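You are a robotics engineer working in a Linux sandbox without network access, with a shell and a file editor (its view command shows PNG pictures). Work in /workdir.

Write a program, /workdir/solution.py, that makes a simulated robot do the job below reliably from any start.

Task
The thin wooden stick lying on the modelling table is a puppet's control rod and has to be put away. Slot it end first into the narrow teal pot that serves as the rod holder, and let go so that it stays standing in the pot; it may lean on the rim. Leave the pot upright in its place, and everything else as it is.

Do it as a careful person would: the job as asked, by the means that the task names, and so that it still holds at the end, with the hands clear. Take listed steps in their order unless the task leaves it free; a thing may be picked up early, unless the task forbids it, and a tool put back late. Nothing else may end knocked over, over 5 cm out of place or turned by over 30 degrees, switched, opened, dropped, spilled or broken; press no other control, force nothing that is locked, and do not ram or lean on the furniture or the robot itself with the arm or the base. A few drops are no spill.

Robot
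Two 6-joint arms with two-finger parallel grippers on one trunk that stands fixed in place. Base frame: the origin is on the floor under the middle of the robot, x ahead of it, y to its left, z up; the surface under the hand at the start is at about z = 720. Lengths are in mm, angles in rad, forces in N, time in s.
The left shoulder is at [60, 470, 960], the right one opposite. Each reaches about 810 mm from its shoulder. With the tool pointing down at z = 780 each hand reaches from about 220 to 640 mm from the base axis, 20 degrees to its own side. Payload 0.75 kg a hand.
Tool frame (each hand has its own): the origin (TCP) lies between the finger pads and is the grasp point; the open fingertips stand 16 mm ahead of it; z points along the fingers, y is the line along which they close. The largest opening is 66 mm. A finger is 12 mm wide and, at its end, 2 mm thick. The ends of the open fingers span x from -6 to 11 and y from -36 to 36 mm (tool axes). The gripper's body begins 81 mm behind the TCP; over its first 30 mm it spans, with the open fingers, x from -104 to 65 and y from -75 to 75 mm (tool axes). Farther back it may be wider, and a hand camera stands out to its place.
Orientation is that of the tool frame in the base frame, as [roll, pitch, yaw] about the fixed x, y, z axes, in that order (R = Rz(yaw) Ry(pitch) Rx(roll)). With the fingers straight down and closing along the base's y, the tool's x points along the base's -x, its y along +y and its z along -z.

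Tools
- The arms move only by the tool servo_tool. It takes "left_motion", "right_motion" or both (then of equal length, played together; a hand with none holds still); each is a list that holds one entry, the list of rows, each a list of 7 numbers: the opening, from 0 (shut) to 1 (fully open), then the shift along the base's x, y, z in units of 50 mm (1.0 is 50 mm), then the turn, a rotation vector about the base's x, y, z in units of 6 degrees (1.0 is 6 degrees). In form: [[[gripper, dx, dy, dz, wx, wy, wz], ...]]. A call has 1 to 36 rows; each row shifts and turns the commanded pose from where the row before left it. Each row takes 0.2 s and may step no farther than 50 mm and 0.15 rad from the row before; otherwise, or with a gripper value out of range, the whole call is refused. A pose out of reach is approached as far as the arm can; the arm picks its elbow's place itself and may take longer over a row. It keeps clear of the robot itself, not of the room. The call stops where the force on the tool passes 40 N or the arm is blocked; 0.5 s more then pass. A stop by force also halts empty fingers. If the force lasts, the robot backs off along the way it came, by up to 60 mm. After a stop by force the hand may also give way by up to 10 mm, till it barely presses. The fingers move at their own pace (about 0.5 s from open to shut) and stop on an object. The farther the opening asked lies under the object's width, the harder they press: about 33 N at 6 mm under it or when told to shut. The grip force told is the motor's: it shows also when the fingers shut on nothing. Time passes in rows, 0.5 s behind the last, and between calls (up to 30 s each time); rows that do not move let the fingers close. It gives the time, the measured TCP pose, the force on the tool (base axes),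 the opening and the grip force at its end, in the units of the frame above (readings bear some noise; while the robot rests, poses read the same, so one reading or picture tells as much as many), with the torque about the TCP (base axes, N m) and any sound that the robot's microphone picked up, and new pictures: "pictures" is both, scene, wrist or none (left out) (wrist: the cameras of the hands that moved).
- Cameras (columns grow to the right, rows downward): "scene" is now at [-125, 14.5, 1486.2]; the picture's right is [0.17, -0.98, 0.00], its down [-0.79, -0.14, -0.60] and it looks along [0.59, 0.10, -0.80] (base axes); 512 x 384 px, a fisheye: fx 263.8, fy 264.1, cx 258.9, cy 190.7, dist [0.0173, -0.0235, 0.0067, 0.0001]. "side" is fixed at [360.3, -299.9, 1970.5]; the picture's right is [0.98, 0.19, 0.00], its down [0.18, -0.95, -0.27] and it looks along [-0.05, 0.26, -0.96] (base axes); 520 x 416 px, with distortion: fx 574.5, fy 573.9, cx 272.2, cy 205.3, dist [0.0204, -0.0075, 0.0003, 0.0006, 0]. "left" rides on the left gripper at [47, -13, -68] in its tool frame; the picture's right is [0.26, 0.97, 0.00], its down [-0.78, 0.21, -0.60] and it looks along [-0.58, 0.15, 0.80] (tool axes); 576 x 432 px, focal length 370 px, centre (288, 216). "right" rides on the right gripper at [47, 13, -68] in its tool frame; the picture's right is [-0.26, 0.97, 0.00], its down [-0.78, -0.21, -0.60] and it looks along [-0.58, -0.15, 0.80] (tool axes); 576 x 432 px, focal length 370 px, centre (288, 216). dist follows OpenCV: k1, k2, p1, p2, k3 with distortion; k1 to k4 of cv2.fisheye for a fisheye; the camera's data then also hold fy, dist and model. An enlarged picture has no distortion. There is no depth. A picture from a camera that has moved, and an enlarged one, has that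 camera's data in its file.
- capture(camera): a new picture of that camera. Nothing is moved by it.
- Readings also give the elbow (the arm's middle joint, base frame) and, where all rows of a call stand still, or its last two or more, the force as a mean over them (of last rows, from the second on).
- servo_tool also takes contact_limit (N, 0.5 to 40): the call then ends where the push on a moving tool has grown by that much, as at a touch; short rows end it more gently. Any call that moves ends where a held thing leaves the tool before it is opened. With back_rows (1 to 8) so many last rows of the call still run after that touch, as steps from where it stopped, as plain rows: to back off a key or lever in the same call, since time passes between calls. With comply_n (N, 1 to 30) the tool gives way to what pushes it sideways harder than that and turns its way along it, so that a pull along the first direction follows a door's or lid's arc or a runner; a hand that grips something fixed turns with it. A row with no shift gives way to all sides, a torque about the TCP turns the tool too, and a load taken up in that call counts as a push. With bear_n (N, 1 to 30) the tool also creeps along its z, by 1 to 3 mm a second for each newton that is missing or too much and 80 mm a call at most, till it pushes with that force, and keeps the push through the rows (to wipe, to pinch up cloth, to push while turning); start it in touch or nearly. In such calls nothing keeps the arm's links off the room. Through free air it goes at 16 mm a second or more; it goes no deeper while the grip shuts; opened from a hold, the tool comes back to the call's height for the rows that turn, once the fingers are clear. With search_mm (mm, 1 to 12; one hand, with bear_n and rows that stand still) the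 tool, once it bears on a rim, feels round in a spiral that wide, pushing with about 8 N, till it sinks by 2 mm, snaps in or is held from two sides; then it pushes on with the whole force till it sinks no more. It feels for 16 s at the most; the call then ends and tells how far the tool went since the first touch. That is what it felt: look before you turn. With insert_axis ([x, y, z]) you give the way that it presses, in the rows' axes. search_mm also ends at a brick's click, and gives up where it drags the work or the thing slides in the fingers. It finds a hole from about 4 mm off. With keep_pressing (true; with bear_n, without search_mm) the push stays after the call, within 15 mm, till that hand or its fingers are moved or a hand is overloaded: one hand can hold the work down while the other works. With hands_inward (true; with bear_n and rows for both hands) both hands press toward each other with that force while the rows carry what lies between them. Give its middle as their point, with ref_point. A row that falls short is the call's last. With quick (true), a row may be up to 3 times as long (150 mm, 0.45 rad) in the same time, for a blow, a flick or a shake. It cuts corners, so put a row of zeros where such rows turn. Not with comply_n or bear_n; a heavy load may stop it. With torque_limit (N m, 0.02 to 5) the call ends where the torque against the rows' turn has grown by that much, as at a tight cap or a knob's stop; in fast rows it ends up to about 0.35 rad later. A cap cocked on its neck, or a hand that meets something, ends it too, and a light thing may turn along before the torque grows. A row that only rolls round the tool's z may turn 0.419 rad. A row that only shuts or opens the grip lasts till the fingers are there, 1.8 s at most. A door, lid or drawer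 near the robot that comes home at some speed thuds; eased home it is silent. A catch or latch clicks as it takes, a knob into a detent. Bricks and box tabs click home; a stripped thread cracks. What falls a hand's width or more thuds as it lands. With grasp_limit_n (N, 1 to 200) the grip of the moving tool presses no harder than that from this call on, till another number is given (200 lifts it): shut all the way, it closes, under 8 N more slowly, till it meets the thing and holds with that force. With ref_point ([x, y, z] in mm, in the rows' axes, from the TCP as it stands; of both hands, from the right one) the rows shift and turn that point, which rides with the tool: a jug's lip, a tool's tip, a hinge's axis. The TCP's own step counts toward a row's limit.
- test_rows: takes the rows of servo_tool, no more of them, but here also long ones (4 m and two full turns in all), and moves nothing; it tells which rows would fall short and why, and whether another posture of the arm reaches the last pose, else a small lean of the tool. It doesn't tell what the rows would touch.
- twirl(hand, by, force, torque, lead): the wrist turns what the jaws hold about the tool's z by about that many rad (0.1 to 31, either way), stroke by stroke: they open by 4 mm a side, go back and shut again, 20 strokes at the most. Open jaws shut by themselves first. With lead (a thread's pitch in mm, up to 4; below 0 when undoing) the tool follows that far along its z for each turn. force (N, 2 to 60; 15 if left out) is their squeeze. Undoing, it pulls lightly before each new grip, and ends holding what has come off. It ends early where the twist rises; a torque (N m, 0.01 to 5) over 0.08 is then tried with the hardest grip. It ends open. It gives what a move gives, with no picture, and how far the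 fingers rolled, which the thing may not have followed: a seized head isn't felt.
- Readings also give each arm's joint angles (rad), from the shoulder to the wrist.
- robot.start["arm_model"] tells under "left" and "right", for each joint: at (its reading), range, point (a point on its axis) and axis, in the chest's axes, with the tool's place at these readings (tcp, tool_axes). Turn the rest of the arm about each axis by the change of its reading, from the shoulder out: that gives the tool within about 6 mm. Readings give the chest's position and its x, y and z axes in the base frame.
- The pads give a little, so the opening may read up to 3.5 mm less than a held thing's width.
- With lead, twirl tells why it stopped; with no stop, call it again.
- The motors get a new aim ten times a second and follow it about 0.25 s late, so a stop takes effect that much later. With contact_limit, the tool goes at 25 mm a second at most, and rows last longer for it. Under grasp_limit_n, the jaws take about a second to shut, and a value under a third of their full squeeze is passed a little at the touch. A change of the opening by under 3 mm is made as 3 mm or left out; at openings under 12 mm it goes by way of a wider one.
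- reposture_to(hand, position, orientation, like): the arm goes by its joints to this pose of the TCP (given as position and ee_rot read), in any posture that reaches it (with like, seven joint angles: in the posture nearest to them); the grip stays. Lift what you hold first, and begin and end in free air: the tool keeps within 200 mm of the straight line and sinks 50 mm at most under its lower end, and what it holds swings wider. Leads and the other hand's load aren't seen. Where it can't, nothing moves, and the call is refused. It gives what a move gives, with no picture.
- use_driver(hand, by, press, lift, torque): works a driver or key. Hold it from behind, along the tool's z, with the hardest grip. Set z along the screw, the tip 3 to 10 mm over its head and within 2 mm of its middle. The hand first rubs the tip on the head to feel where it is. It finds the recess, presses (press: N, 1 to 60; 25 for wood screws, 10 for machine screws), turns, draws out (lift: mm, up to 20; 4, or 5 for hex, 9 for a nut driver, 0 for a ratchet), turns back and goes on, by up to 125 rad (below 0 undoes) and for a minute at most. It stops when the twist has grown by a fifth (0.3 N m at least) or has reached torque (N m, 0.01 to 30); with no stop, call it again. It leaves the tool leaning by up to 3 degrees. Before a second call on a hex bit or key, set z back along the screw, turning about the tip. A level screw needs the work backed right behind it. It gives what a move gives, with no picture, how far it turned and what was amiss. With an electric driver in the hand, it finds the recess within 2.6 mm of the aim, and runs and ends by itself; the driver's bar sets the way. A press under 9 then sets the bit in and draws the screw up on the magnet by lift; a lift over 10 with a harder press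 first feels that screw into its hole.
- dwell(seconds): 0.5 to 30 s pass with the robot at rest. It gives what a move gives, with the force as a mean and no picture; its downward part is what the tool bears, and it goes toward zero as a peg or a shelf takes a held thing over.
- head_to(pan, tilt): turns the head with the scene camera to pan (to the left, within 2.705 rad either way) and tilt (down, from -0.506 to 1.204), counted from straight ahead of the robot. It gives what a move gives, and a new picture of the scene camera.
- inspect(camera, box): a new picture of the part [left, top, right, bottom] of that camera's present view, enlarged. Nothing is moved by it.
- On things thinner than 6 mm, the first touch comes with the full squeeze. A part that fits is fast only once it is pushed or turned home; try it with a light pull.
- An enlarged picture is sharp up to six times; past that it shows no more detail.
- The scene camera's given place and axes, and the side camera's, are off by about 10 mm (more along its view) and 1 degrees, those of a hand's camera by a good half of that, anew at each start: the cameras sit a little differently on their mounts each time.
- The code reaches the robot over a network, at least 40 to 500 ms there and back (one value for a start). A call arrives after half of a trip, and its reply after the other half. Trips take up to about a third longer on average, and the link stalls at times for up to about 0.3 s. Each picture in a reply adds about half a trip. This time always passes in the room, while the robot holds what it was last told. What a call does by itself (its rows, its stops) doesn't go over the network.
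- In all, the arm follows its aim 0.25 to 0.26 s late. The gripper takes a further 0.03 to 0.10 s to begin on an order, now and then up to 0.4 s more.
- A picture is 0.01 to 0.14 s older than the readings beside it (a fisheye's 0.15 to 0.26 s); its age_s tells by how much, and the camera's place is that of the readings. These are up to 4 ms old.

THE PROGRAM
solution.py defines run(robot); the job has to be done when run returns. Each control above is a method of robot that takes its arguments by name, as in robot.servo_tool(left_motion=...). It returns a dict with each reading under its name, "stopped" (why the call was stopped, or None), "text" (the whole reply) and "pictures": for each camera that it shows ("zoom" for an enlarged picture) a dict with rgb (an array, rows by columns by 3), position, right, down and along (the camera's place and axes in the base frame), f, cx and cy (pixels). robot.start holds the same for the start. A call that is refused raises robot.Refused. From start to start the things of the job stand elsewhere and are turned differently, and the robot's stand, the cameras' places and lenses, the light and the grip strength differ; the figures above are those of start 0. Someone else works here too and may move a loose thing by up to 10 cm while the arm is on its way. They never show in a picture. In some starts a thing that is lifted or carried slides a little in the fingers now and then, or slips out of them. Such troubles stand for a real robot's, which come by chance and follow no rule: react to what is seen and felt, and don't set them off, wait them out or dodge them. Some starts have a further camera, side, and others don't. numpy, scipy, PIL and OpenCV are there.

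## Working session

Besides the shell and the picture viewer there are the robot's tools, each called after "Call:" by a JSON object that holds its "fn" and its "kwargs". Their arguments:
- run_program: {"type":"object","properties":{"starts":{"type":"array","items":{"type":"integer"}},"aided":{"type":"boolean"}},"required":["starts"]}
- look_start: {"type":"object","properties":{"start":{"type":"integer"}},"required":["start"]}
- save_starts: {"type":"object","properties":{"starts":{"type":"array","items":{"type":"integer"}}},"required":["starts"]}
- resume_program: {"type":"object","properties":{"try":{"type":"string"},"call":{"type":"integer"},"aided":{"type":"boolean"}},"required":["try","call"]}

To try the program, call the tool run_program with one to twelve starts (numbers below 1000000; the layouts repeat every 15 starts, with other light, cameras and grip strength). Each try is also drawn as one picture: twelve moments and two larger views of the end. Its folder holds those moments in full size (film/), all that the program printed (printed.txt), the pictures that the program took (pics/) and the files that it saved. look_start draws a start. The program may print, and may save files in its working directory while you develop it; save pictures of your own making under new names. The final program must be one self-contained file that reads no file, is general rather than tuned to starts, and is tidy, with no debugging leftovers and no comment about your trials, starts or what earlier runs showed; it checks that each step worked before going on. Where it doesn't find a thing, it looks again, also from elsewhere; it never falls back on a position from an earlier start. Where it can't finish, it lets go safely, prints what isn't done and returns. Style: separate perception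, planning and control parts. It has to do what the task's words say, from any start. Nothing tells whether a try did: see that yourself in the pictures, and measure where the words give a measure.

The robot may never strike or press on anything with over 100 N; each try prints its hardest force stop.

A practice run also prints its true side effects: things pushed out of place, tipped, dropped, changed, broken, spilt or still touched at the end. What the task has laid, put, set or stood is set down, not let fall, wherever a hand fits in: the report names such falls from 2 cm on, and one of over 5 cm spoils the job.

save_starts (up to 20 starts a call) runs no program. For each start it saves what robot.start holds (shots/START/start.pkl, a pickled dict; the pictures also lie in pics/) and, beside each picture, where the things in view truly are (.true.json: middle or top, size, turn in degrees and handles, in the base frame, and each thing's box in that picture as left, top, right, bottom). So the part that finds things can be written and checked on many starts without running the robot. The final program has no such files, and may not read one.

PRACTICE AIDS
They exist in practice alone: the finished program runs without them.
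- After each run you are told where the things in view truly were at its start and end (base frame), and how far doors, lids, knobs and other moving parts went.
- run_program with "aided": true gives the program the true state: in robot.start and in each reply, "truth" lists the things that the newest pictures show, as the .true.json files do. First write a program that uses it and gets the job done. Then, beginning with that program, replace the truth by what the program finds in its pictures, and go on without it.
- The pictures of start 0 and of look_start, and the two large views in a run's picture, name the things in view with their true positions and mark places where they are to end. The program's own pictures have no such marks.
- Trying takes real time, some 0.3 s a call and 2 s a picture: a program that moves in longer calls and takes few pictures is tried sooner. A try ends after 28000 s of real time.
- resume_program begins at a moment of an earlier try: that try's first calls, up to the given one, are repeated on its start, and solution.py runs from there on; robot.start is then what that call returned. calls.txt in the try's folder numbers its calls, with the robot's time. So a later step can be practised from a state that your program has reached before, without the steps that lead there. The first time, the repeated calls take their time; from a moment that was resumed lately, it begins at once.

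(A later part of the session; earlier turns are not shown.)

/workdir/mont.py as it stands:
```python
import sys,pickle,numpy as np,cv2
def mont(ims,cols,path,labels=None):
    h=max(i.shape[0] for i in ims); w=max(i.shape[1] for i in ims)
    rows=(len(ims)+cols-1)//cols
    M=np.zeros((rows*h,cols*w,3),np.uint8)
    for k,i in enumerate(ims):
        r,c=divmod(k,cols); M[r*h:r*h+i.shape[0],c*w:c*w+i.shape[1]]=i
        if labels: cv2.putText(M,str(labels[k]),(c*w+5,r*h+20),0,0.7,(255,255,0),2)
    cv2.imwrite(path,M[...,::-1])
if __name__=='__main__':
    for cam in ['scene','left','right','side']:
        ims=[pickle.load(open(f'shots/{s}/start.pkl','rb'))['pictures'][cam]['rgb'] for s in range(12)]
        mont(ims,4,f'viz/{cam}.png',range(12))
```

View /workdir/viz/scene.png

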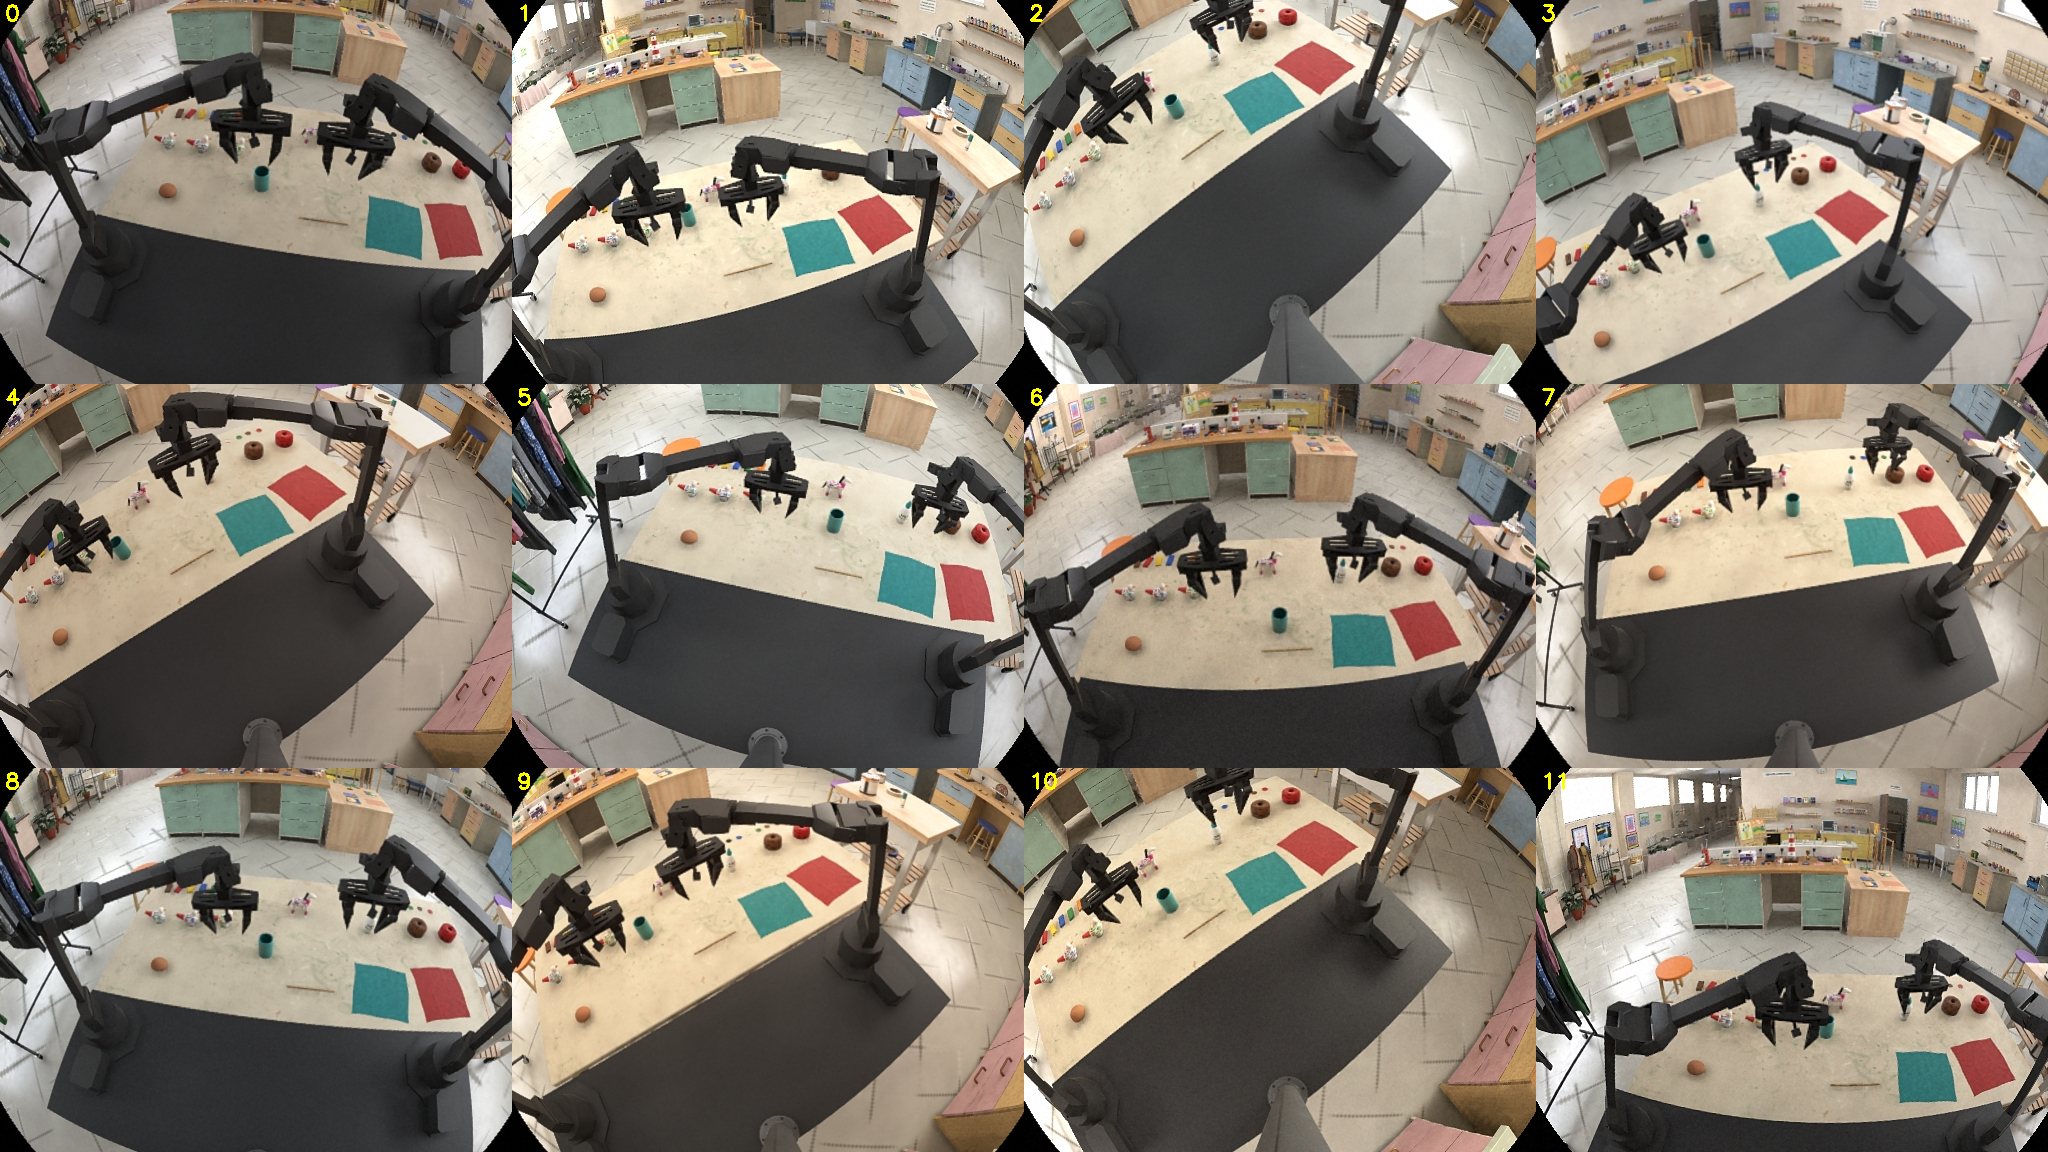

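View /workdir/viz/right.png

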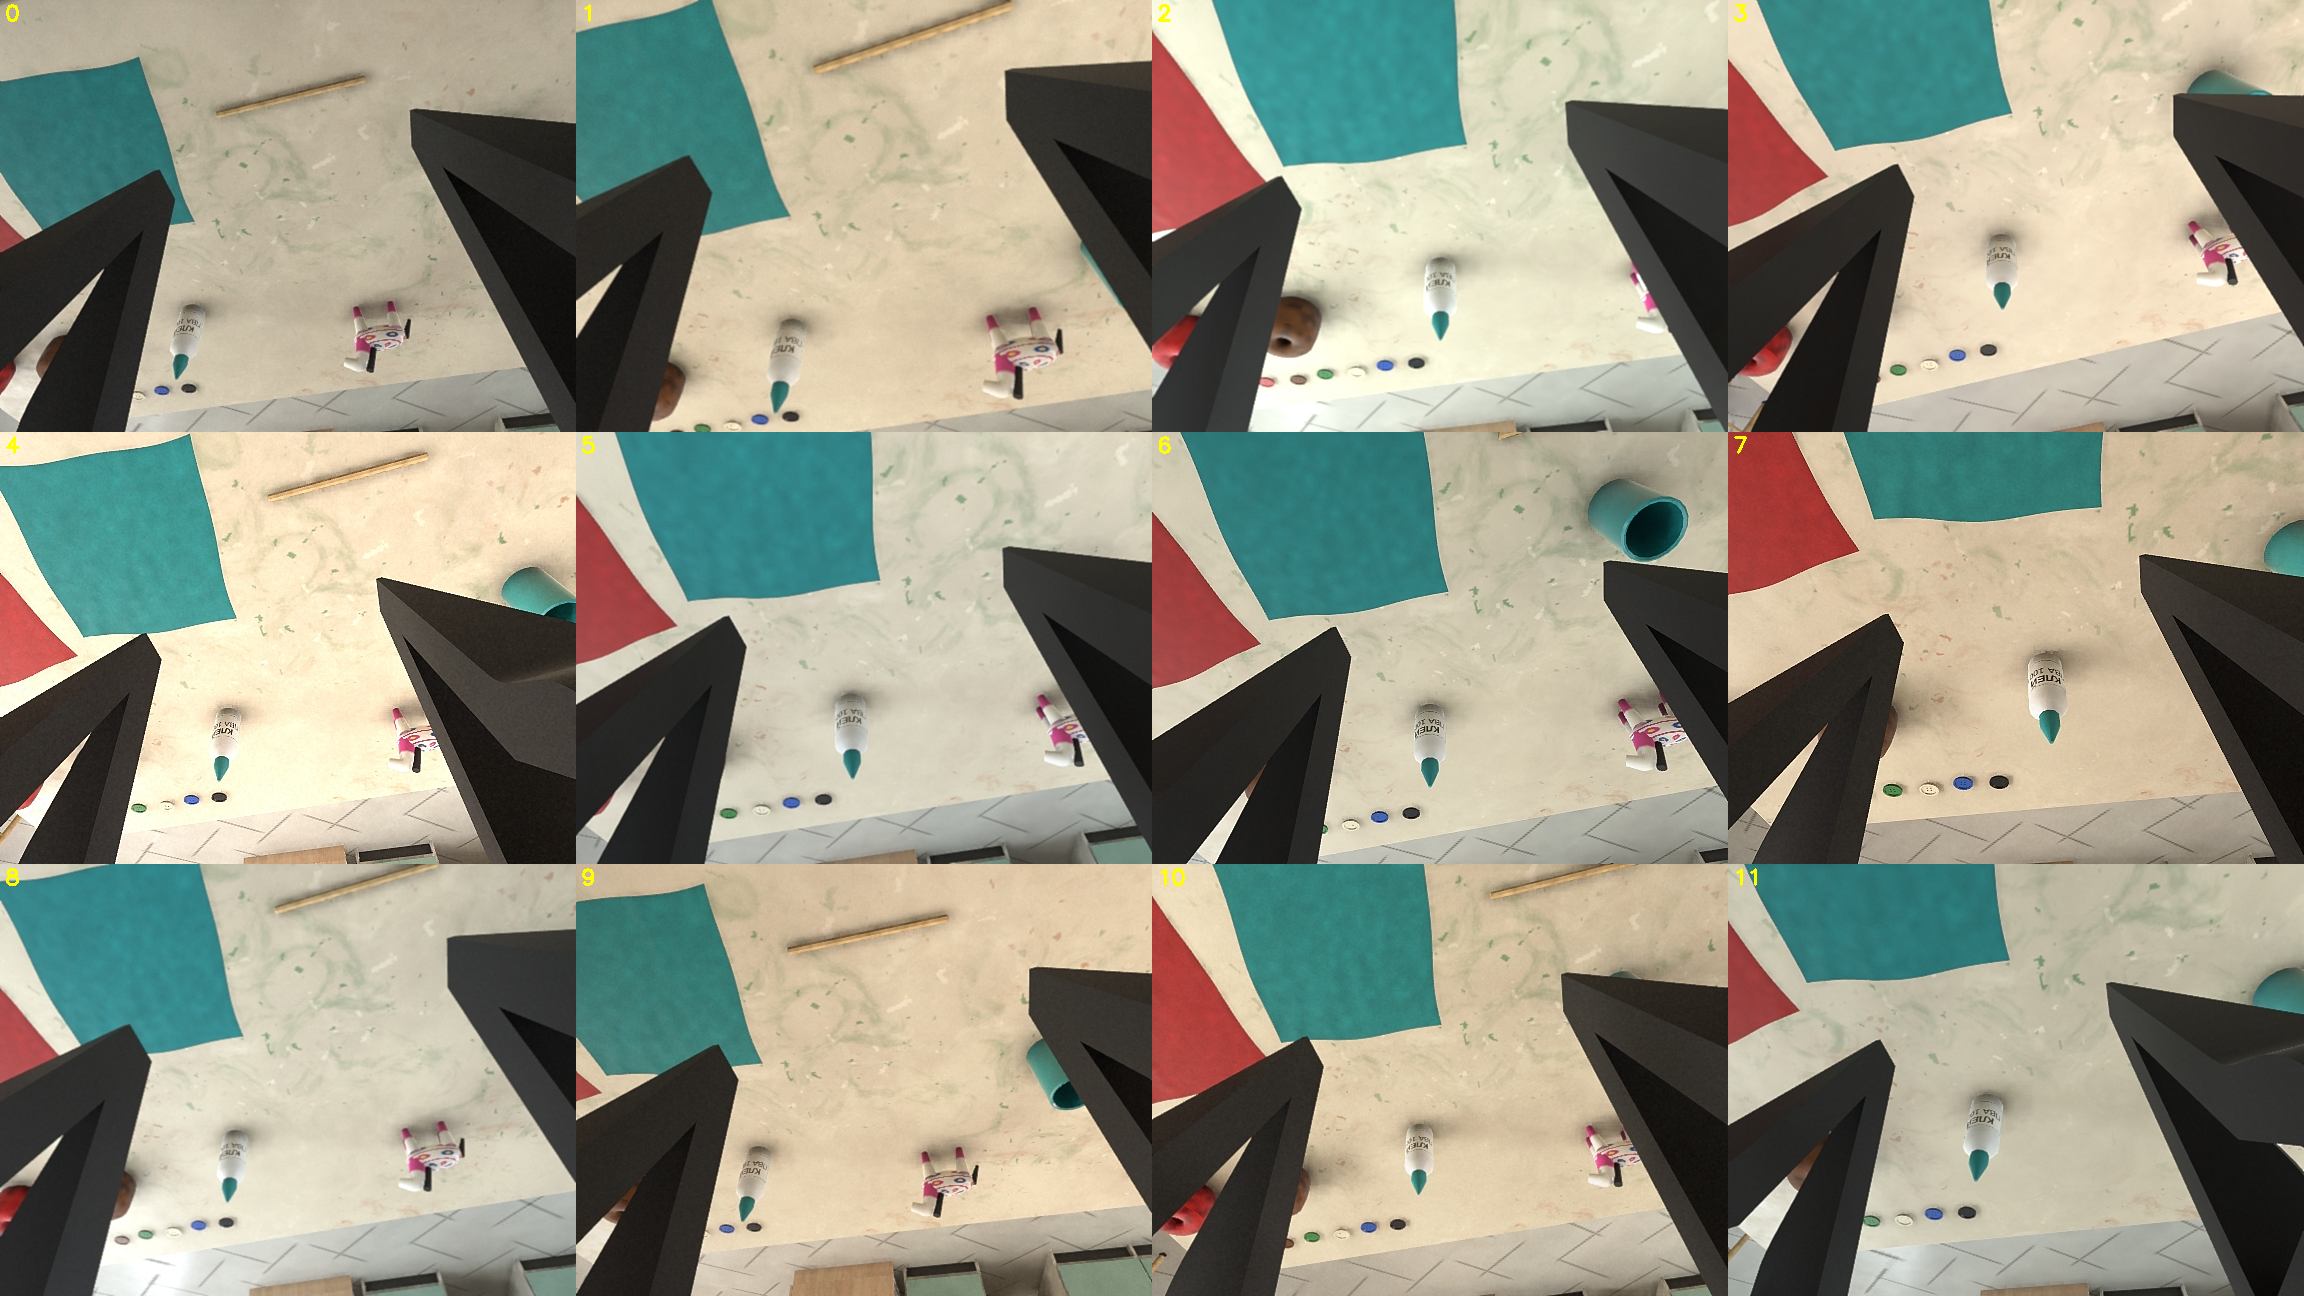

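```bash
cd /workdir; cat > k0.py <<'E'
import pickle,json,numpy as np,cv2
from scipy.spatial.transform import Rotation as Rot
np.set_printoptions(precision=3,suppress=True,linewidth=150)
def zero(m):
    P=np.array(m['point']);A=np.array(m['axis']);T=np.array(m['tcp']);R=np.array(m['tool_axes']).T
    for i in range(7):
        r=Rot.from_rotvec(-A[i]*m['at'][i]).as_matrix()
        p=P[i].copy()
        P[i+1:]=(P[i+1:]-p)@r.T+p;A[i+1:]=A[i+1:]@r.T;T=r@(T-p)+p;R=r@R
    return P,A,T,R
for s in (0,7):
    d=pickle.load(open(f'shots/{s}/start.pkl','rb'))
    for h in ('left','right'):
        P,A,T,R=zero(d['arm_model'][h]);print(s,h);print(np.c_[P,A],T,R,sep='\n') if s==0 else print(T)
for s in range(20):
    d=pickle.load(open(f'shots/{s}/start.pkl','rb'))
    p=d['pictures']['scene']
    t=json.load(open(f'shots/{s}/pics/000_scene.true.json'))['things']
    out=[]
    for th in t[:2]:
        b=th['box'];u=np.array([[[(b[0]+b[2])/2,(b[1]+b[3])/2]]])
        K=np.array([[p['f'],0,p['cx']],[0,p['fy'],p['cy']],[0,0,1]])
        x=cv2.fisheye.undistortPoints(u,K,p['dist'])[0,0]
        r=x[0]*p['right']+x[1]*p['down']+p['along'];c=np.array(th['centre'])
        out.append((p['position']+r*(c[2]-p['position'][2])/r[2]-c)[:2].round())
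    print(s,p['position'],p['f'],d['pictures']['left']['f'],d['pictures']['right']['f'],d['pictures']['right']['rgb'].shape,p['rgb'].shape,out,d['chest position'])
E
python3 k0.py
```

```text
0 left
[[ 60.    470.    -48.      0.      0.     -1.   ]
 [ 60.    470.      0.     -0.      1.      0.   ]
 [ 60.    470.      0.      0.      0.      0.   ]
 [119.558 470.022 300.057  -0.      1.      0.   ]
 [119.593 470.034 500.037   0.     -0.     -1.   ]
 [119.613 469.972 600.045   0.      1.     -0.   ]
 [119.671 470.038 704.752   0.     -0.     -1.   ]]
[119.608 470.014 799.757]
[[ 1.     0.001 -0.001]
 [-0.001  1.     0.   ]
 [ 0.001 -0.     1.   ]]
0 right
[[  60.    -470.     -48.1      0.       0.       1.   ]
 [  60.    -470.      -0.       0.       1.       0.   ]
 [  60.    -470.      -0.       0.       0.       0.   ]
 [ 119.572 -469.945  300.032    0.       1.       0.   ]
 [ 119.592 -469.992  500.01     0.      -0.       1.   ]
 [ 119.606 -469.991  600.042   -0.       1.       0.   ]
 [ 119.598 -470.049  704.75    -0.      -0.       1.   ]]
[ 119.584 -470.085  799.757]
[[ 1.    -0.001 -0.001]
 [ 0.001  1.    -0.   ]
 [ 0.001  0.     1.   ]]
7 left
[119.536 469.934 799.87 ]
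7 right
[ 119.463 -469.929  799.704]
0 [-125.    14.5 1486.2] 263.8 370.5 370.5 (432, 576, 3) (384, 512, 3) [array([ -9., -21.]), array([ -2., -17.])] [-0.2, 0.1, 959.9]
1 [-116.4  -29.7 1504.2] 263.8 370.5 370.5 (432, 576, 3) (384, 512, 3) [array([4., 2.]), array([ 6., -3.])] [0.2, -0.1, 959.8]
2 [-159.3  -38.7 1466.1] 263.8 370.5 370.5 (432, 576, 3) (384, 512, 3) [array([  5., -12.]), array([11., -8.])] [-0.1, -0.2, 960.0]
3 [-126.7  -54.9 1508.2] 263.8 370.5 370.5 (432, 576, 3) (384, 512, 3) [array([  1., -14.]), array([ -6., -14.])] [-0.1, -0.0, 960.1]
4 [-148.7  -40.5 1473.6] 263.8 370.5 370.5 (432, 576, 3) (384, 512, 3) [array([-18.,  -3.]), array([-18.,  -8.])] [0.1, -0.1, 960.0]
5 [-134.5   15.5 1476.4] 263.8 370.5 370.5 (432, 576, 3) (384, 512, 3) [array([-15., -13.]), array([-14., -18.])] [-0.1, -0.0, 960.2]
6 [-113.4   -4.8 1501.4] 263.8 370.5 370.5 (432, 576, 3) (384, 512, 3) [array([-18.,  13.]), array([-13.,  13.])] [-0.0, 0.1, 959.9]
7 [-134.8  -12.7 1475.7] 263.8 370.5 370.5 (432, 576, 3) (384, 512, 3) [array([-6.,  9.]), array([-13.,  10.])] [0.0, -0.0, 960.2]
8 [-123.3   12.9 1488. ] 263.8 370.5 370.5 (432, 576, 3) (384, 512, 3) [array([ 9., 16.]), array([ 8., 16.])] [-0.2, 0.2, 960.1]
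9 [-143.3  -42.9 1479. ] 263.8 370.5 370.5 (432, 576, 3) (384, 512, 3) [array([  4., -23.]), array([  1., -19.])] [0.1, -0.1, 959.8]
10 [-154.6  -40.8 1469.7] 263.8 370.5 370.5 (432, 576, 3) (384, 512, 3) [array([ 22., -13.]), array([28., -9.])] [0.0, -0.3, 959.8]
11 [-105.1    6.4 1519.6] 263.8 370.5 370.5 (432, 576, 3) (384, 512, 3) [array([  4., -17.]), array([  6., -18.])] [0.1, -0.1, 959.9]
12 [-145.6    0.  1466.2] 263.8 370.5 370.5 (432, 576, 3) (384, 512, 3) [array([ 2., 16.]), array([ 2., 17.])] [0.0, -0.0, 960.1]
13 [-102.8    7.3 1527.5] 263.8 370.5 370.5 (432, 576, 3) (384, 512, 3) [array([10., 12.]), array([ 0., 12.])] [0.0, -0.0, 960.1]
14 [-139.5   12.9 1471.7] 263.8 370.5 370.5 (432, 576, 3) (384, 512, 3) [array([-5., 12.]), array([ 5., 13.])] [0.1, 0.1, 959.9]
15 [-117.4  -12.4 1496. ] 263.8 370.5 370.5 (432, 576, 3) (384, 512, 3) [array([6., 3.]), array([9., 6.])] [0.1, 0.0, 960.0]
16 [-122.1   16.5 1490.3] 263.8 370.5 370.5 (432, 576, 3) (384, 512, 3) [array([16.,  7.]), array([11.,  8.])] [-0.1, 0.0, 960.0]
17 [-118.5   -2.9 1493.1] 263.8 370.5 370.5 (432, 576, 3) (384, 512, 3) [array([-1., -5.]), array([ -0., -10.])] [0.1, 0.0, 960.0]
18 [-148.4  -18.2 1466.1] 263.8 370.5 370.5 (432, 576, 3) (384, 512, 3) [array([-0.,  3.]), array([5., 7.])] [-0.1, -0.0, 960.1]
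19 [-121.5   -0.9 1489. ] 263.8 370.5 370.5 (432, 576, 3) (384, 512, 3) [array([-12., -15.]), array([ -8., -17.])] [0.2, 0.2, 960.1]
```

```bash
cd /workdir; cat > solution.py <<'E'
import numpy as np, pickle
from scipy.spatial.transform import Rotation as Rot
np.set_printoptions(precision=2,suppress=True,linewidth=150)
def pose(r,h): return np.array(r[h+'_position']),Rot.from_euler('xyz',r[h+'_ee_rot']).as_matrix()
def rows(p0,R0,p1,R1,g,step=40,ang=.13):
    w=Rot.from_matrix(R1@R0.T).as_rotvec()
    n=int(max(1,np.ceil(np.linalg.norm(p1-p0)/step),np.ceil(np.linalg.norm(w)/ang)))
    return [[g,*((p1-p0)/n/50),*(w/n/np.radians(6))]]*n
def run(robot):
    r=robot.start
    print(r.get('truth'))
    log=[]
    h='right'
    def show(tag,r,pc=None,Rc=None):
        p,R=pose(r,h)
        print(tag,r['time'],r['stopped'],p,'err',None if pc is None else (p-pc,np.degrees(Rot.from_matrix(R@Rc.T).as_rotvec())),'F',r[h+'_ft_force'],'w',r[h+'_grip_width'],r[h+'_grip_force'],'q',r[h+'_joint angles'])
        log.append((tag,r))
    r=robot.head_to(pan=0.0,tilt=0.9); print(r['text']); log.append(('head',r))
    r=robot.inspect(camera='scene',box=[200,150,340,255]); print(r['text'],r.keys(),{k:(v if k!='rgb' else v.shape) for k,v in r['pictures']['zoom'].items()}); log.append(('zoom',r))
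    r=robot.dwell(seconds=0.5)
    p,R=pose(r,h)
    a=np.radians(25)
    z=np.array([0,np.sin(a),-np.cos(a)]); x=np.array([0,-np.cos(a),-np.sin(a)]); Rg=np.c_[x,np.cross(z,x),z]
    g=np.array([360,-145,736.])
    pc=g-z*0+np.array([0,-40,120])
    r=robot.servo_tool(right_motion=[rows(p,R,pc,Rg,1)],pictures='wrist'); show('hover',r,pc,Rg); print(r['text'])
    for i in range(2):
        r=robot.servo_tool(right_motion=[[[1,0,0,0,0,0,0]]]); show('zero',r,pc,Rg)
    r=robot.servo_tool(right_motion=[[[1,0,0,0.1,0,0,0]]]); pc=pc+[0,0,5]; show('up5',r,pc,Rg)
    r=robot.servo_tool(right_motion=[[[1,0,0,-0.1,0,0,0]]]); pc=pc-[0,0,5]; show('dn5',r,pc,Rg)
    p1=g+np.array([0,0,40])
    r=robot.servo_tool(right_motion=[rows(pc,Rg,p1,Rg,0.55,20)],pictures='both'); pc=p1; show('low',r,pc,Rg)
    p1=g+np.array([0,0,-20])
    r=robot.servo_tool(right_motion=[rows(pc,Rg,p1,Rg,0.55,4)],pictures='wrist',contact_limit=6); pc=p1; show('touch',r,pc,Rg); print(r['text'])
    r=robot.servo_tool(right_motion=[[[0,0,0,0,0,0,0]]*3],pictures='wrist'); show('shut',r,pc,Rg)
    r=robot.servo_tool(right_motion=[[[0,0,0,0.4,0,0,0]]*6],pictures='both'); show('lift',r,pc,Rg); print(r['truth'])
    pickle.dump(log,open('log.pkl','wb'))
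E
```

```text
(no output)
```

Call:
{"fn": "run_program", "kwargs": {"starts": [0], "aided": true}}

```text
start 0: the program ran to its end; ended at 18 s after 12 calls; force stops 0; side effects: stirrer is still touched; picture: runs/002_start0/film.png
truly, at the start (base frame, mm): stirring stick middle [360.0, -105.0, 724.0], turned 0.0 degrees; stirrer pot middle [471.0, 123.0, 760.0], turned 99.0 degrees
truly, at the end (base frame, mm): stirring stick middle [354.0, -104.0, 832.0], turned 0.0 degrees; stirrer pot middle [471.0, 123.0, 760.0], turned 99.0 degrees; chintz square middle [382.0, -372.0, 721.0], its own corners [[282.0, -249.0, 721.0], [257.0, -465.0, 721.0], [476.0, -491.0, 722.0], [500.0, -274.0, 721.0]], 100% lying open; glue bottle middle [680.0, -350.0, 780.0], turned -90.0 degrees; puppet pony middle [750.0, -63.0, 775.0], turned -90.0 degrees
ool changed by as much as was asked; the commanded pose now lies on the row's line, as far along as the tool got [ 354.7 -149.6  739.1] err (array([-5.3, -4.6, 23.1]), array([-0.08,  1.49,  0.62])) F [-4.3, -2.5, -0.4] w 36.2 0.3 q [0.667, 0.607, 0.0, 1.963, 0.873, 0.471, -1.679]
time: 14.1
left_position: [269.2, 109.9, 1071.1]
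left_ee_rot: [3.133, -0.005, 3.138]
left_ft_force: [-1.9, 2.6, -1.0]
left_moment: [-0.14, 0.01, -0.02]
left_grip_width: 65.9
left_grip_force: 0.0
left_joint angles: [1.044, 0.206, 0.0, 1.267, 0.0, 1.677, 1.04]
left_elbow: [120.1, 366.0, 1240.9]
right_position: [354.7, -149.6, 739.1]
right_ee_rot: [3.113, 0.435, -1.572]
right_ft_force: [-4.3, -2.5, -0.4]
right_moment: [0.07, -0.41, -0.12]
right_grip_width: 36.2
right_grip_force: 0.3
right_joint angles: [0.667, 0.607, 0.0, 1.963, 0.873, 0.471, -1.679]
right_elbow: [233.0, -333.8, 1173.1]
right joints allow a turn about the tool's z of: [4.712, -1.396]
chest position: [-0.2, 0.2, 959.9]
chest axes: [[1.0, 0.0, 0.0001], [0.0, 1.0, -0.0001], [-0.0001, 0.0001, 1.0]]
head pan, tilt: [-0.002, 0.902]
stopped in row 13 (right hand): the force on the tool changed by as much as was asked; the commanded pose now lies on the row's line, as far along as the tool got
shut 15.6 None [ 355.2 -150.5  739.1] err (array([-4.8, -5.5, 23.1]), array([-0.47,  1.8 ,  0.13])) F [-5.4, -4.1, 1.5] w 6.6 33.1 q [0.667, 0.607, 0.0, 1.962, 0.857, 0.473, -1.655]
lift 17.5 None [ 353.5 -151.1  846.2] err (array([ -6.5,  -6.1, 130.2]), array([-1.47,  3.13,  0.13])) F [-1.8, -1.8, -9.8] w 6.6 33.2 q [0.667, 0.344, 0.0, 1.929, 0.546, 0.726, -1.283]
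[{'name': 'stirring stick', 'centre': [354.0, -104.0, 832.0], 'size': [8.0, 8.0, 170.0], 'yaw': -1.0, 'tilt': 90, 'foot_top_z': [828.0, 836.0]}, {'name': 'stirrer pot', 'centre': [471.0, 123.0, 760.0], 'size': [56.0, 56.0, 80.0], 'yaw': 99.0, 'tilt': 0, 'foot_top_z': [720.0, 800.0]}, {'name': 'chintz square', 'centre': [382.0, -372.0, 721.0], 'corners': [[500.0, -274.0, 721.0], [282.0, -249.0, 721.0], [257.0, -465.0, 721.0], [476.0, -491.0, 722.0]], 'top_z': 722.0, 'own_corners': [[282.0, -249.0, 721.0], [257.0, -465.0, 721.0], [476.0, -491.0, 722.0], [500.0, -274.0, 721.0]], 'lies_open': 1.0}, {'name': 'glue bottle', 'centre': [680.0, -350.0, 780.0], 'size': [42.0, 40.0, 120.0], 'yaw': -90.0, 'tilt': 0, 'foot_top_z': [720.0, 840.0]}, {'name': 'puppet pony', 'centre': [750.0, -63.0, 775.0], 'size': [98.0, 38.0, 110.0], 'yaw': -90.0, 'tilt': 0, 'foot_top_z': [720.0, 830.0]}]
```

```bash
cd /workdir; ls -R runs/002_start0 | head -60; cut -c1-700 runs/002_start0/printed.txt | grep -v -E '^(left_|chest|right_(mom|elb|grip|ft|joint|pos|ee))' | head -40; cat runs/002_start0/calls.txt | cut -c1-200; ls
```

```text
runs/002_start0:
calls.txt
film
film.png
log.pkl
pics
printed.txt
solution.py

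runs/002_start0/film:
00_0s.png
01_0s.png
02_1s.png
03_1s.png
04_7s.png
05_7s.png
06_11s.png
07_11s.png
08_18s.png
09_18s.png
10_18s.png
11_18s.png

runs/002_start0/pics:
000_left.json
000_left.png
000_right.json
000_right.png
000_scene.json
000_scene.png
000_side.json
000_side.png
001_scene.json
001_scene.png
002_zoom.json
002_zoom.png
004_right.json
004_right.png
010_right.json
010_right.png
010_scene.json
010_scene.png
011_right.json
011_right.png
012_right.json
012_right.png
013_right.json
013_right.png
013_scene.json
013_scene.png
[{'name': 'stirring stick', 'centre': [360.0, -105.0, 724.0], 'size': [8.0, 8.0, 170.0], 'yaw': 0.0, 'tilt': 90, 'foot_top_z': [720.0, 728.0]}, {'name': 'stirrer pot', 'centre': [471.0, 123.0, 760.0], 'size': [56.0, 56.0, 80.0], 'yaw': 99.0, 'tilt': 0, 'foot_top_z': [720.0, 800.0]}]
time: 1.2
head pan, tilt: [-0.002, 0.902]
3.50 times; it has an f, cx and cy of its own dict_keys(['stopped', 'text', '3.50 times; it has an f, cx and cy of its own', 'truth', 'pictures']) {'position': array([-122.2,   -0.2, 1488.1]), 'right': array([-0., -1.,  0.]), 'down': array([-0.78,  0.  , -0.62]), 'along': array([ 0.62, -0.  , -0.78]), 'f': 922.8, 'cx': 213.1, 'cy': 211.5, 'age_s': 0.185, 'rgb': (512, 512, 3)}
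hover 5.8 None [ 359.  -185.4  864.1] err (array([-1. , -0.4,  8.1]), array([0.32, 0.81, 0.37])) F [3.3, 1.2, 5.7] w 65.9 0.1 q [0.583, 0.246, 0.0, 2.016, 0.583, 0.726, -1.405]
time: 5.8
right joints allow a turn about the tool's z of: [4.363, -1.571]
head pan, tilt: [-0.002, 0.902]
zero 6.7 None [ 358.9 -185.3  863.5] err (array([-1.1, -0.3,  7.5]), array([0.38, 0.91, 0.42])) F [1.7, 2.1, 6.8] w 65.9 0.1 q [0.583, 0.25, 0.0, 2.018, 0.586, 0.724, -1.408]
zero 7.5 None [ 358.8 -185.5  863.3] err (array([-1.2, -0.5,  7.3]), array([0.38, 0.91, 0.42])) F [2.1, 0.7, 5.7] w 65.9 0.0 q [0.581, 0.25, 0.0, 2.018, 0.586, 0.724, -1.408]
up5 8.4 None [ 356.4 -187.3  862.4] err (array([-3.6, -2.3,  1.4]), array([-0.19,  1.64,  0.58])) F [-5.5, -2.9, -0.8] w 65.9 0.1 q [0.581, 0.25, 0.0, 2.018, 0.576, 0.738, -1.398]
dn5 9.2 None [ 357.5 -186.9  862.6] err (array([-2.5, -1.9,  6.6]), array([-0.02,  1.28,  0.47])) F [-1.5, -0.8, 5.4] w 65.9 0.0 q [0.581, 0.25, 0.0, 2.018, 0.579, 0.731, -1.401]
low 10.8 None [ 355.2 -150.5  780.7] err (array([-4.8, -5.5,  4.7]), array([-0.19,  1.64,  0.46])) F [-9.4, -8.6, 5.6] w 36.0 0.1 q [0.665, 0.494, 0.0, 1.97, 0.735, 0.546, -1.52]
touch 14.1 stopped in row 13 (right hand): the force on the tool changed by as much as was asked; the commanded pose now lies on the row's line, as far along as the tool got [ 354.7 -149.6  739.1] err (array([-5.3, -4.6, 23.1]), array([-0.08,  1.49,  0.62])) F [-4.3, -2.5, -0.4] w 36.2 0.3 q [0.667, 0.607, 0.0, 1.963, 0.873, 0.471, -1.679]
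time: 14.1
right joints allow a turn about the tool's z of: [4.712, -1.396]
head pan, tilt: [-0.002, 0.902]
stopped in row 13 (right hand): the force on the tool changed by as much as was asked; the commanded pose now lies on the row's line, as far along as the tool got
shut 15.6 None [ 355.2 -150.5  739.1] err (array([-4.8, -5.5, 23.1]), array([-0.47,  1.8 ,  0.13])) F [-5.4, -4.1, 1.5] w 6.6 33.1 q [0.667, 0.607, 0.0, 1.962, 0.857, 0.473, -1.655]
lift 17.5 None [ 353.5 -151.1  846.2] err (array([ -6.5,  -6.1, 130.2]), array([-1.47,  3.13,  0.13])) F [-1.8, -1.8, -9.8] w 6.6 33.2 q [0.667, 0.344, 0.0, 1.929, 0.546, 0.726, -1.283]
[{'name': 'stirring stick', 'centre': [354.0, -104.0, 832.0], 'size': [8.0, 8.0, 170.0], 'yaw': -1.0, 'tilt': 90, 'foot_top_z': [828.0, 836.0]}, {'name': 'stirrer pot', 'centre': [471.0, 123.0, 760.0], 'size': [56.0, 56.0, 80.0], 'yaw': 99.0, 'tilt': 0, 'foot_top_z': [720.0, 800.0]}, {'name': 'chintz square', 'centre': [382.0, -372.0, 721.0], 'corners': [[500.0, -274.0, 721.0], [282.0, -249.0, 721.0], [257.0, -465.0, 721.0], [476.0, -491.0, 722.0]], 'top_z': 722.0, 'own_corners': [[282.0, -249.0, 721.0], [257.0, -465.0, 721.0], [476.0, -491.0, 722.0], [500.0, -274.0, 721.0]], 'lies_open': 1.0}, {'name': 'glue bottle', 'centre': [680.0, -350.0, 780.0], 'size': [42.0, 40.0, 120.0], 'yaw': -90.
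1 1.2 s head_to
2 1.4 s inspect
3 2.6 s dwell
4 5.8 s servo_tool
5 6.7 s servo_tool
6 7.5 s servo_tool
7 8.4 s servo_tool
8 9.2 s servo_tool
9 10.8 s servo_tool
10 14.1 s servo_tool
11 15.6 s servo_tool
12 17.5 s servo_tool
k0.py
mont.py
pics
runs
shots
solution.py
start0
viz
```

View /workdir/runs/002_start0/film.png

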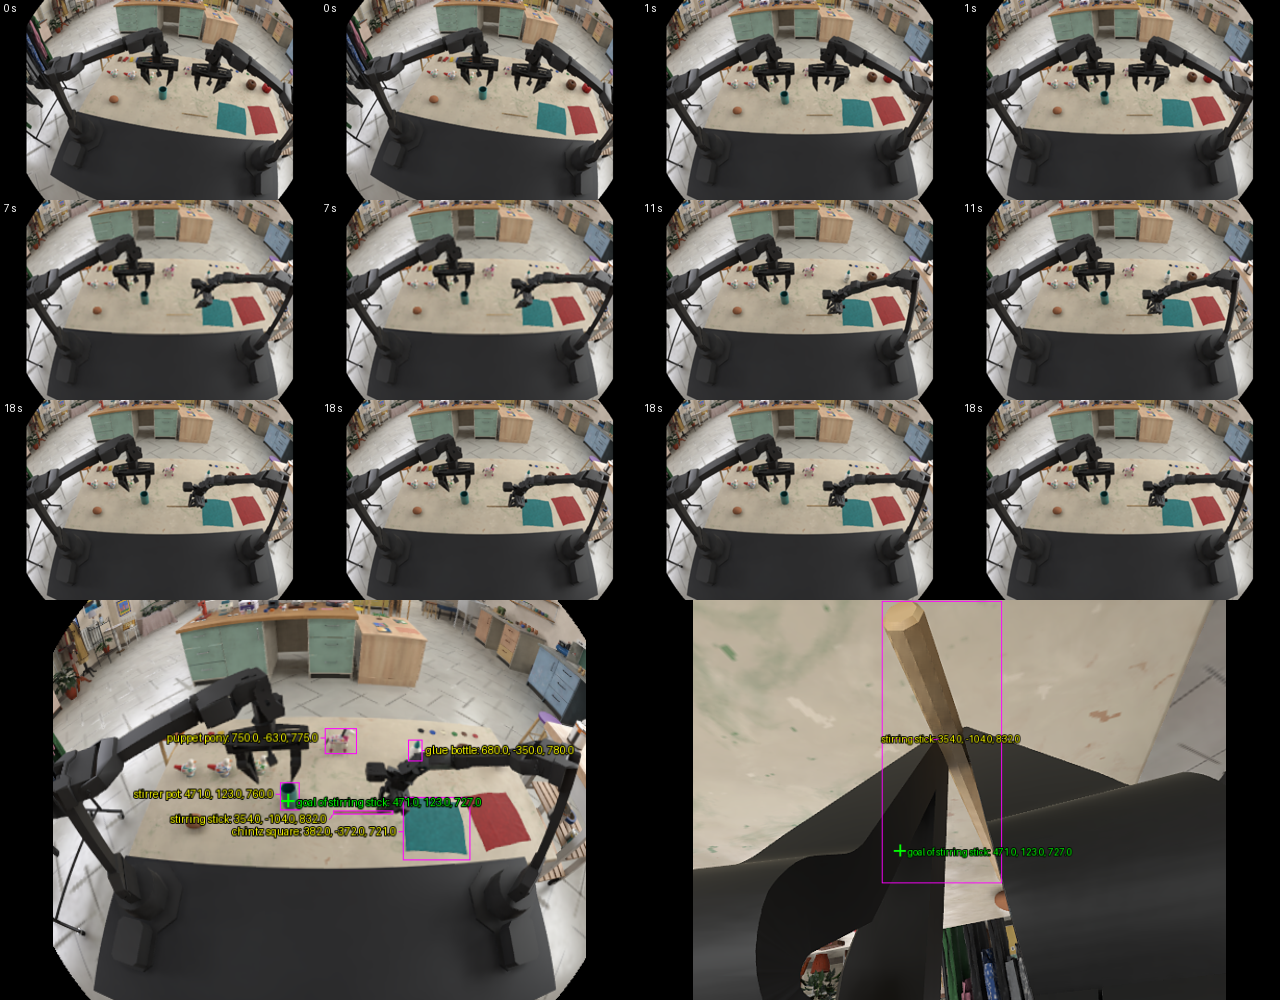

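```bash
cd /workdir; cat > mp.py <<'E'
import sys,cv2,os
from mont import mont
out=sys.argv[1];cols=int(sys.argv[2]);sc=float(sys.argv[3]);fs=sys.argv[4:]
mont([cv2.resize(cv2.imread(f)[...,::-1],None,fx=sc,fy=sc,interpolation=cv2.INTER_AREA) for f in fs],cols,out,[f.split('/')[1][:14]+' '+os.path.basename(f)[:-4] if f.startswith('runs') else os.path.basename(f)[:-4] for f in fs])
E
P=runs/002_start0/pics; python3 mp.py viz/a.png 3 0.8 $P/002_zoom.png $P/004_right.png $P/010_right.png $P/011_right.png $P/012_right.png $P/013_right.png; cat $P/002_zoom.json $P/001_scene.json
```

```text
{"position": [-122.2, -0.2, 1488.1], "right": [-0.0016, -1.0, 0.0], "down": [-0.7843, 0.0013, -0.6204], "along": [0.6204, -0.001, -0.7843], "f": 922.8, "cx": 213.1, "cy": 211.5, "age_s": 0.185}{"position": [-122.2, -0.1, 1488.1], "right": [-0.0016, -1.0, 0.0], "down": [-0.7843, 0.0012, -0.6204], "along": [0.6204, -0.001, -0.7843], "f": 263.8, "cx": 258.9, "cy": 190.7, "fy": 264.1, "dist": [0.0173, -0.0235, 0.0067, 0.0001], "model": "fisheye", "age_s": 0.196}
```

View /workdir/viz/a.png

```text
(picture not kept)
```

```bash
cd /workdir; cat > k1.py <<'E'
import pickle,json,numpy as np,cv2
from scipy.spatial.transform import Rotation as Rot
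np.set_printoptions(precision=2,suppress=True,linewidth=170)
tips=[]
for s in range(20):
    d=pickle.load(open(f'shots/{s}/start.pkl','rb'))
    for cam in ('left','right'):
        p=d['pictures'][cam];im=cv2.GaussianBlur(p['rgb'].astype(np.float32),(0,0),0.8)
        L=np.log(im+8);g=im.mean(2)
        tab=np.median(L[g>np.percentile(g,55)],0)
        for th in json.load(open(f'shots/{s}/pics/000_{cam}.true.json'))['things'][:2]:
            if 'box' not in th or 'stir' not in th['name']: continue
            b=th['box'];q=(L-tab)[max(b[1],0):b[3],max(b[0],0):b[2]].reshape(-1,3)
            if len(q)<800: continue
            y=q[:,0]-q[:,2]
            if 'stick' in th['name']:
                m=q[y>np.percentile(y,99)*.7]
                print(s,cam,'table',np.exp(tab).round(),'stick RB %.2f GB %.2f RG %.2f V %.2f'%(np.median(m[:,0]-m[:,2]),np.median(m[:,1]-m[:,2]),np.median(m[:,0]-m[:,1]),np.median(m.mean(1))),'dark',np.median((L-tab)[400:,-60:].reshape(-1,3),0))
            else:
                m=q[(q[:,1]-q[:,0])>.25]
                if len(m)>300: print(s,cam,'      pot GR',np.percentile(m[:,1]-m[:,0],[10,50,90]),'BG',np.percentile(m[:,2]-m[:,1],[10,50,90]),'G',np.percentile(m[:,1],[5,50,90]))
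E
python3 k1.py | head -60
```

```text
0 left table [182. 164. 143.] stick RB 0.30 GB 0.18 RG 0.11 V -0.35 dark [-1.7  -1.7  -1.62]
0 left       pot GR [0.3  0.53 1.32] BG [-0.    0.06  0.12] G [-1.77 -0.66 -0.33]
0 right table [197. 187. 166.] stick RB 0.32 GB 0.20 RG 0.12 V -0.37 dark [-1.14 -1.1  -1.01]
1 left table [262. 246. 211.] stick RB 0.32 GB 0.20 RG 0.12 V -0.35 dark [-0.    0.04  0.13]
1 left       pot GR [0.38 0.48 1.32] BG [0.   0.03 0.1 ] G [-1.63 -0.62 -0.36]
1 right table [231. 213. 182.] stick RB 0.31 GB 0.20 RG 0.11 V -0.31 dark [-0.29 -0.24 -0.18]
1 right       pot GR [0.27 0.34 0.41] BG [0.04 0.06 0.07] G [-1.06 -0.54 -0.31]
2 left table [201. 199. 180.] stick RB 0.28 GB 0.18 RG 0.10 V -0.31 dark [0.08 0.1  0.17]
2 left       pot GR [0.38 0.49 1.33] BG [0.01 0.05 0.11] G [-1.78 -0.67 -0.46]
3 left       pot GR [0.35 0.47 1.38] BG [-0.    0.03  0.11] G [-1.73 -0.74 -0.48]
3 right       pot GR [0.29 0.4  0.49] BG [-0.    0.02  0.06] G [-0.86 -0.59 -0.52]
4 left       pot GR [0.34 0.49 1.36] BG [0.01 0.05 0.11] G [-1.7  -0.64 -0.35]
4 right table [261. 246. 213.] stick RB 0.35 GB 0.20 RG 0.15 V -0.34 dark [-2.05 -2.13 -2.12]
4 right       pot GR [0.35 0.58 1.24] BG [0.   0.06 0.1 ] G [-1.52 -0.55 -0.3 ]
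6 left table [232. 220. 192.] stick RB 0.31 GB 0.20 RG 0.11 V -0.37 dark [-1.86 -1.85 -1.77]
6 left       pot GR [0.26 0.29 0.32] BG [-0.    0.01  0.02] G [-0.93 -0.68 -0.58]
6 right       pot GR [0.36 0.74 1.38] BG [0.04 0.1  0.14] G [-1.93 -0.67 -0.34]
7 right       pot GR [0.44 0.69 0.78] BG [0.05 0.08 0.1 ] G [-0.77 -0.34 -0.22]
8 left       pot GR [0.31 0.44 1.41] BG [0.01 0.06 0.12] G [-1.7  -0.66 -0.42]
8 right table [227. 221. 201.] stick RB 0.30 GB 0.19 RG 0.11 V -0.35 dark [-0.57 -0.38 -0.36]
9 left table [203. 188. 155.] stick RB 0.31 GB 0.19 RG 0.13 V -0.37 dark [-1.75 -1.76 -1.7 ]
9 left       pot GR [0.36 0.46 1.18] BG [-0.01  0.03  0.11] G [-1.77 -0.71 -0.46]
9 right table [234. 212. 180.] stick RB 0.33 GB 0.21 RG 0.12 V -0.40 dark [-0.54 -0.33 -0.33]
9 right       pot GR [0.39 0.59 1.37] BG [0.03 0.06 0.1 ] G [-1.7  -0.54 -0.27]
10 left table [234. 211. 173.] stick RB 0.30 GB 0.19 RG 0.11 V -0.27 dark [-1.73 -1.71 -1.61]
10 left       pot GR [0.32 0.49 1.39] BG [0.01 0.05 0.1 ] G [-1.94 -0.67 -0.41]
10 right table [224. 206. 176.] stick RB 0.32 GB 0.20 RG 0.11 V -0.29 dark [-1.2  -1.17 -1.09]
11 left table [194. 185. 163.] stick RB 0.30 GB 0.19 RG 0.11 V -0.31 dark [-0.    0.06  0.15]
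11 left       pot GR [0.37 0.5  1.17] BG [0.01 0.05 0.11] G [-1.75 -0.65 -0.43]
11 right       pot GR [0.37 0.59 0.67] BG [0.02 0.06 0.08] G [-0.81 -0.48 -0.35]
12 left table [218. 210. 187.] stick RB 0.29 GB 0.18 RG 0.11 V -0.30 dark [-0.1  -0.06  0.  ]
12 left       pot GR [0.3  0.71 1.42] BG [0.01 0.09 0.13] G [-1.85 -0.69 -0.35]
12 right table [202. 187. 165.] stick RB 0.29 GB 0.19 RG 0.11 V -0.33 dark [-1.39 -1.36 -1.26]
12 right       pot GR [0.32 0.51 0.63] BG [0.01 0.06 0.1 ] G [-0.97 -0.66 -0.51]
13 left table [181. 169. 143.] stick RB 0.30 GB 0.19 RG 0.11 V -0.33 dark [-0.12 -0.07  0.03]
13 left       pot GR [0.35 0.49 1.27] BG [0.   0.06 0.12] G [-1.79 -0.68 -0.35]
13 right table [199. 189. 164.] stick RB 0.31 GB 0.20 RG 0.12 V -0.35 dark [-0.29 -0.24 -0.18]
14 left       pot GR [0.33 0.46 1.41] BG [0.01 0.05 0.11] G [-1.79 -0.71 -0.4 ]
14 right table [217. 198. 173.] stick RB 0.30 GB 0.19 RG 0.11 V -0.38 dark [-0.18 -0.14 -0.09]
15 left       pot GR [0.28 0.78 1.43] BG [-0.    0.1   0.12] G [-1.72 -0.68 -0.36]
15 right table [205. 189. 167.] stick RB 0.30 GB 0.19 RG 0.11 V -0.35 dark [-1.25 -1.23 -1.13]
15 right       pot GR [0.31 0.48 0.62] BG [-0.    0.05  0.09] G [-1.18 -0.63 -0.48]
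16 left table [239. 223. 200.] stick RB 0.31 GB 0.19 RG 0.11 V -0.26 dark [-2.07 -2.09 -2.04]
16 left       pot GR [0.35 0.47 1.33] BG [-0.    0.03  0.12] G [-1.68 -0.71 -0.47]
16 right table [196. 193. 178.] stick RB 0.31 GB 0.20 RG 0.11 V -0.32 dark [-0.46 -0.44 -0.41]
17 left table [203. 186. 163.] stick RB 0.30 GB 0.19 RG 0.11 V -0.28 dark [-1.37 -1.33 -1.23]
17 left       pot GR [0.37 0.5  1.34] BG [0.01 0.06 0.12] G [-1.79 -0.65 -0.37]
17 right       pot GR [0.39 0.64 0.7 ] BG [0.05 0.07 0.08] G [-0.71 -0.43 -0.3 ]
18 right table [242. 224. 200.] stick RB 0.31 GB 0.19 RG 0.11 V -0.30 dark [-1.26 -1.24 -1.14]
19 left       pot GR [0.33 0.47 1.29] BG [0.01 0.06 0.13] G [-1.85 -0.66 -0.39]
```

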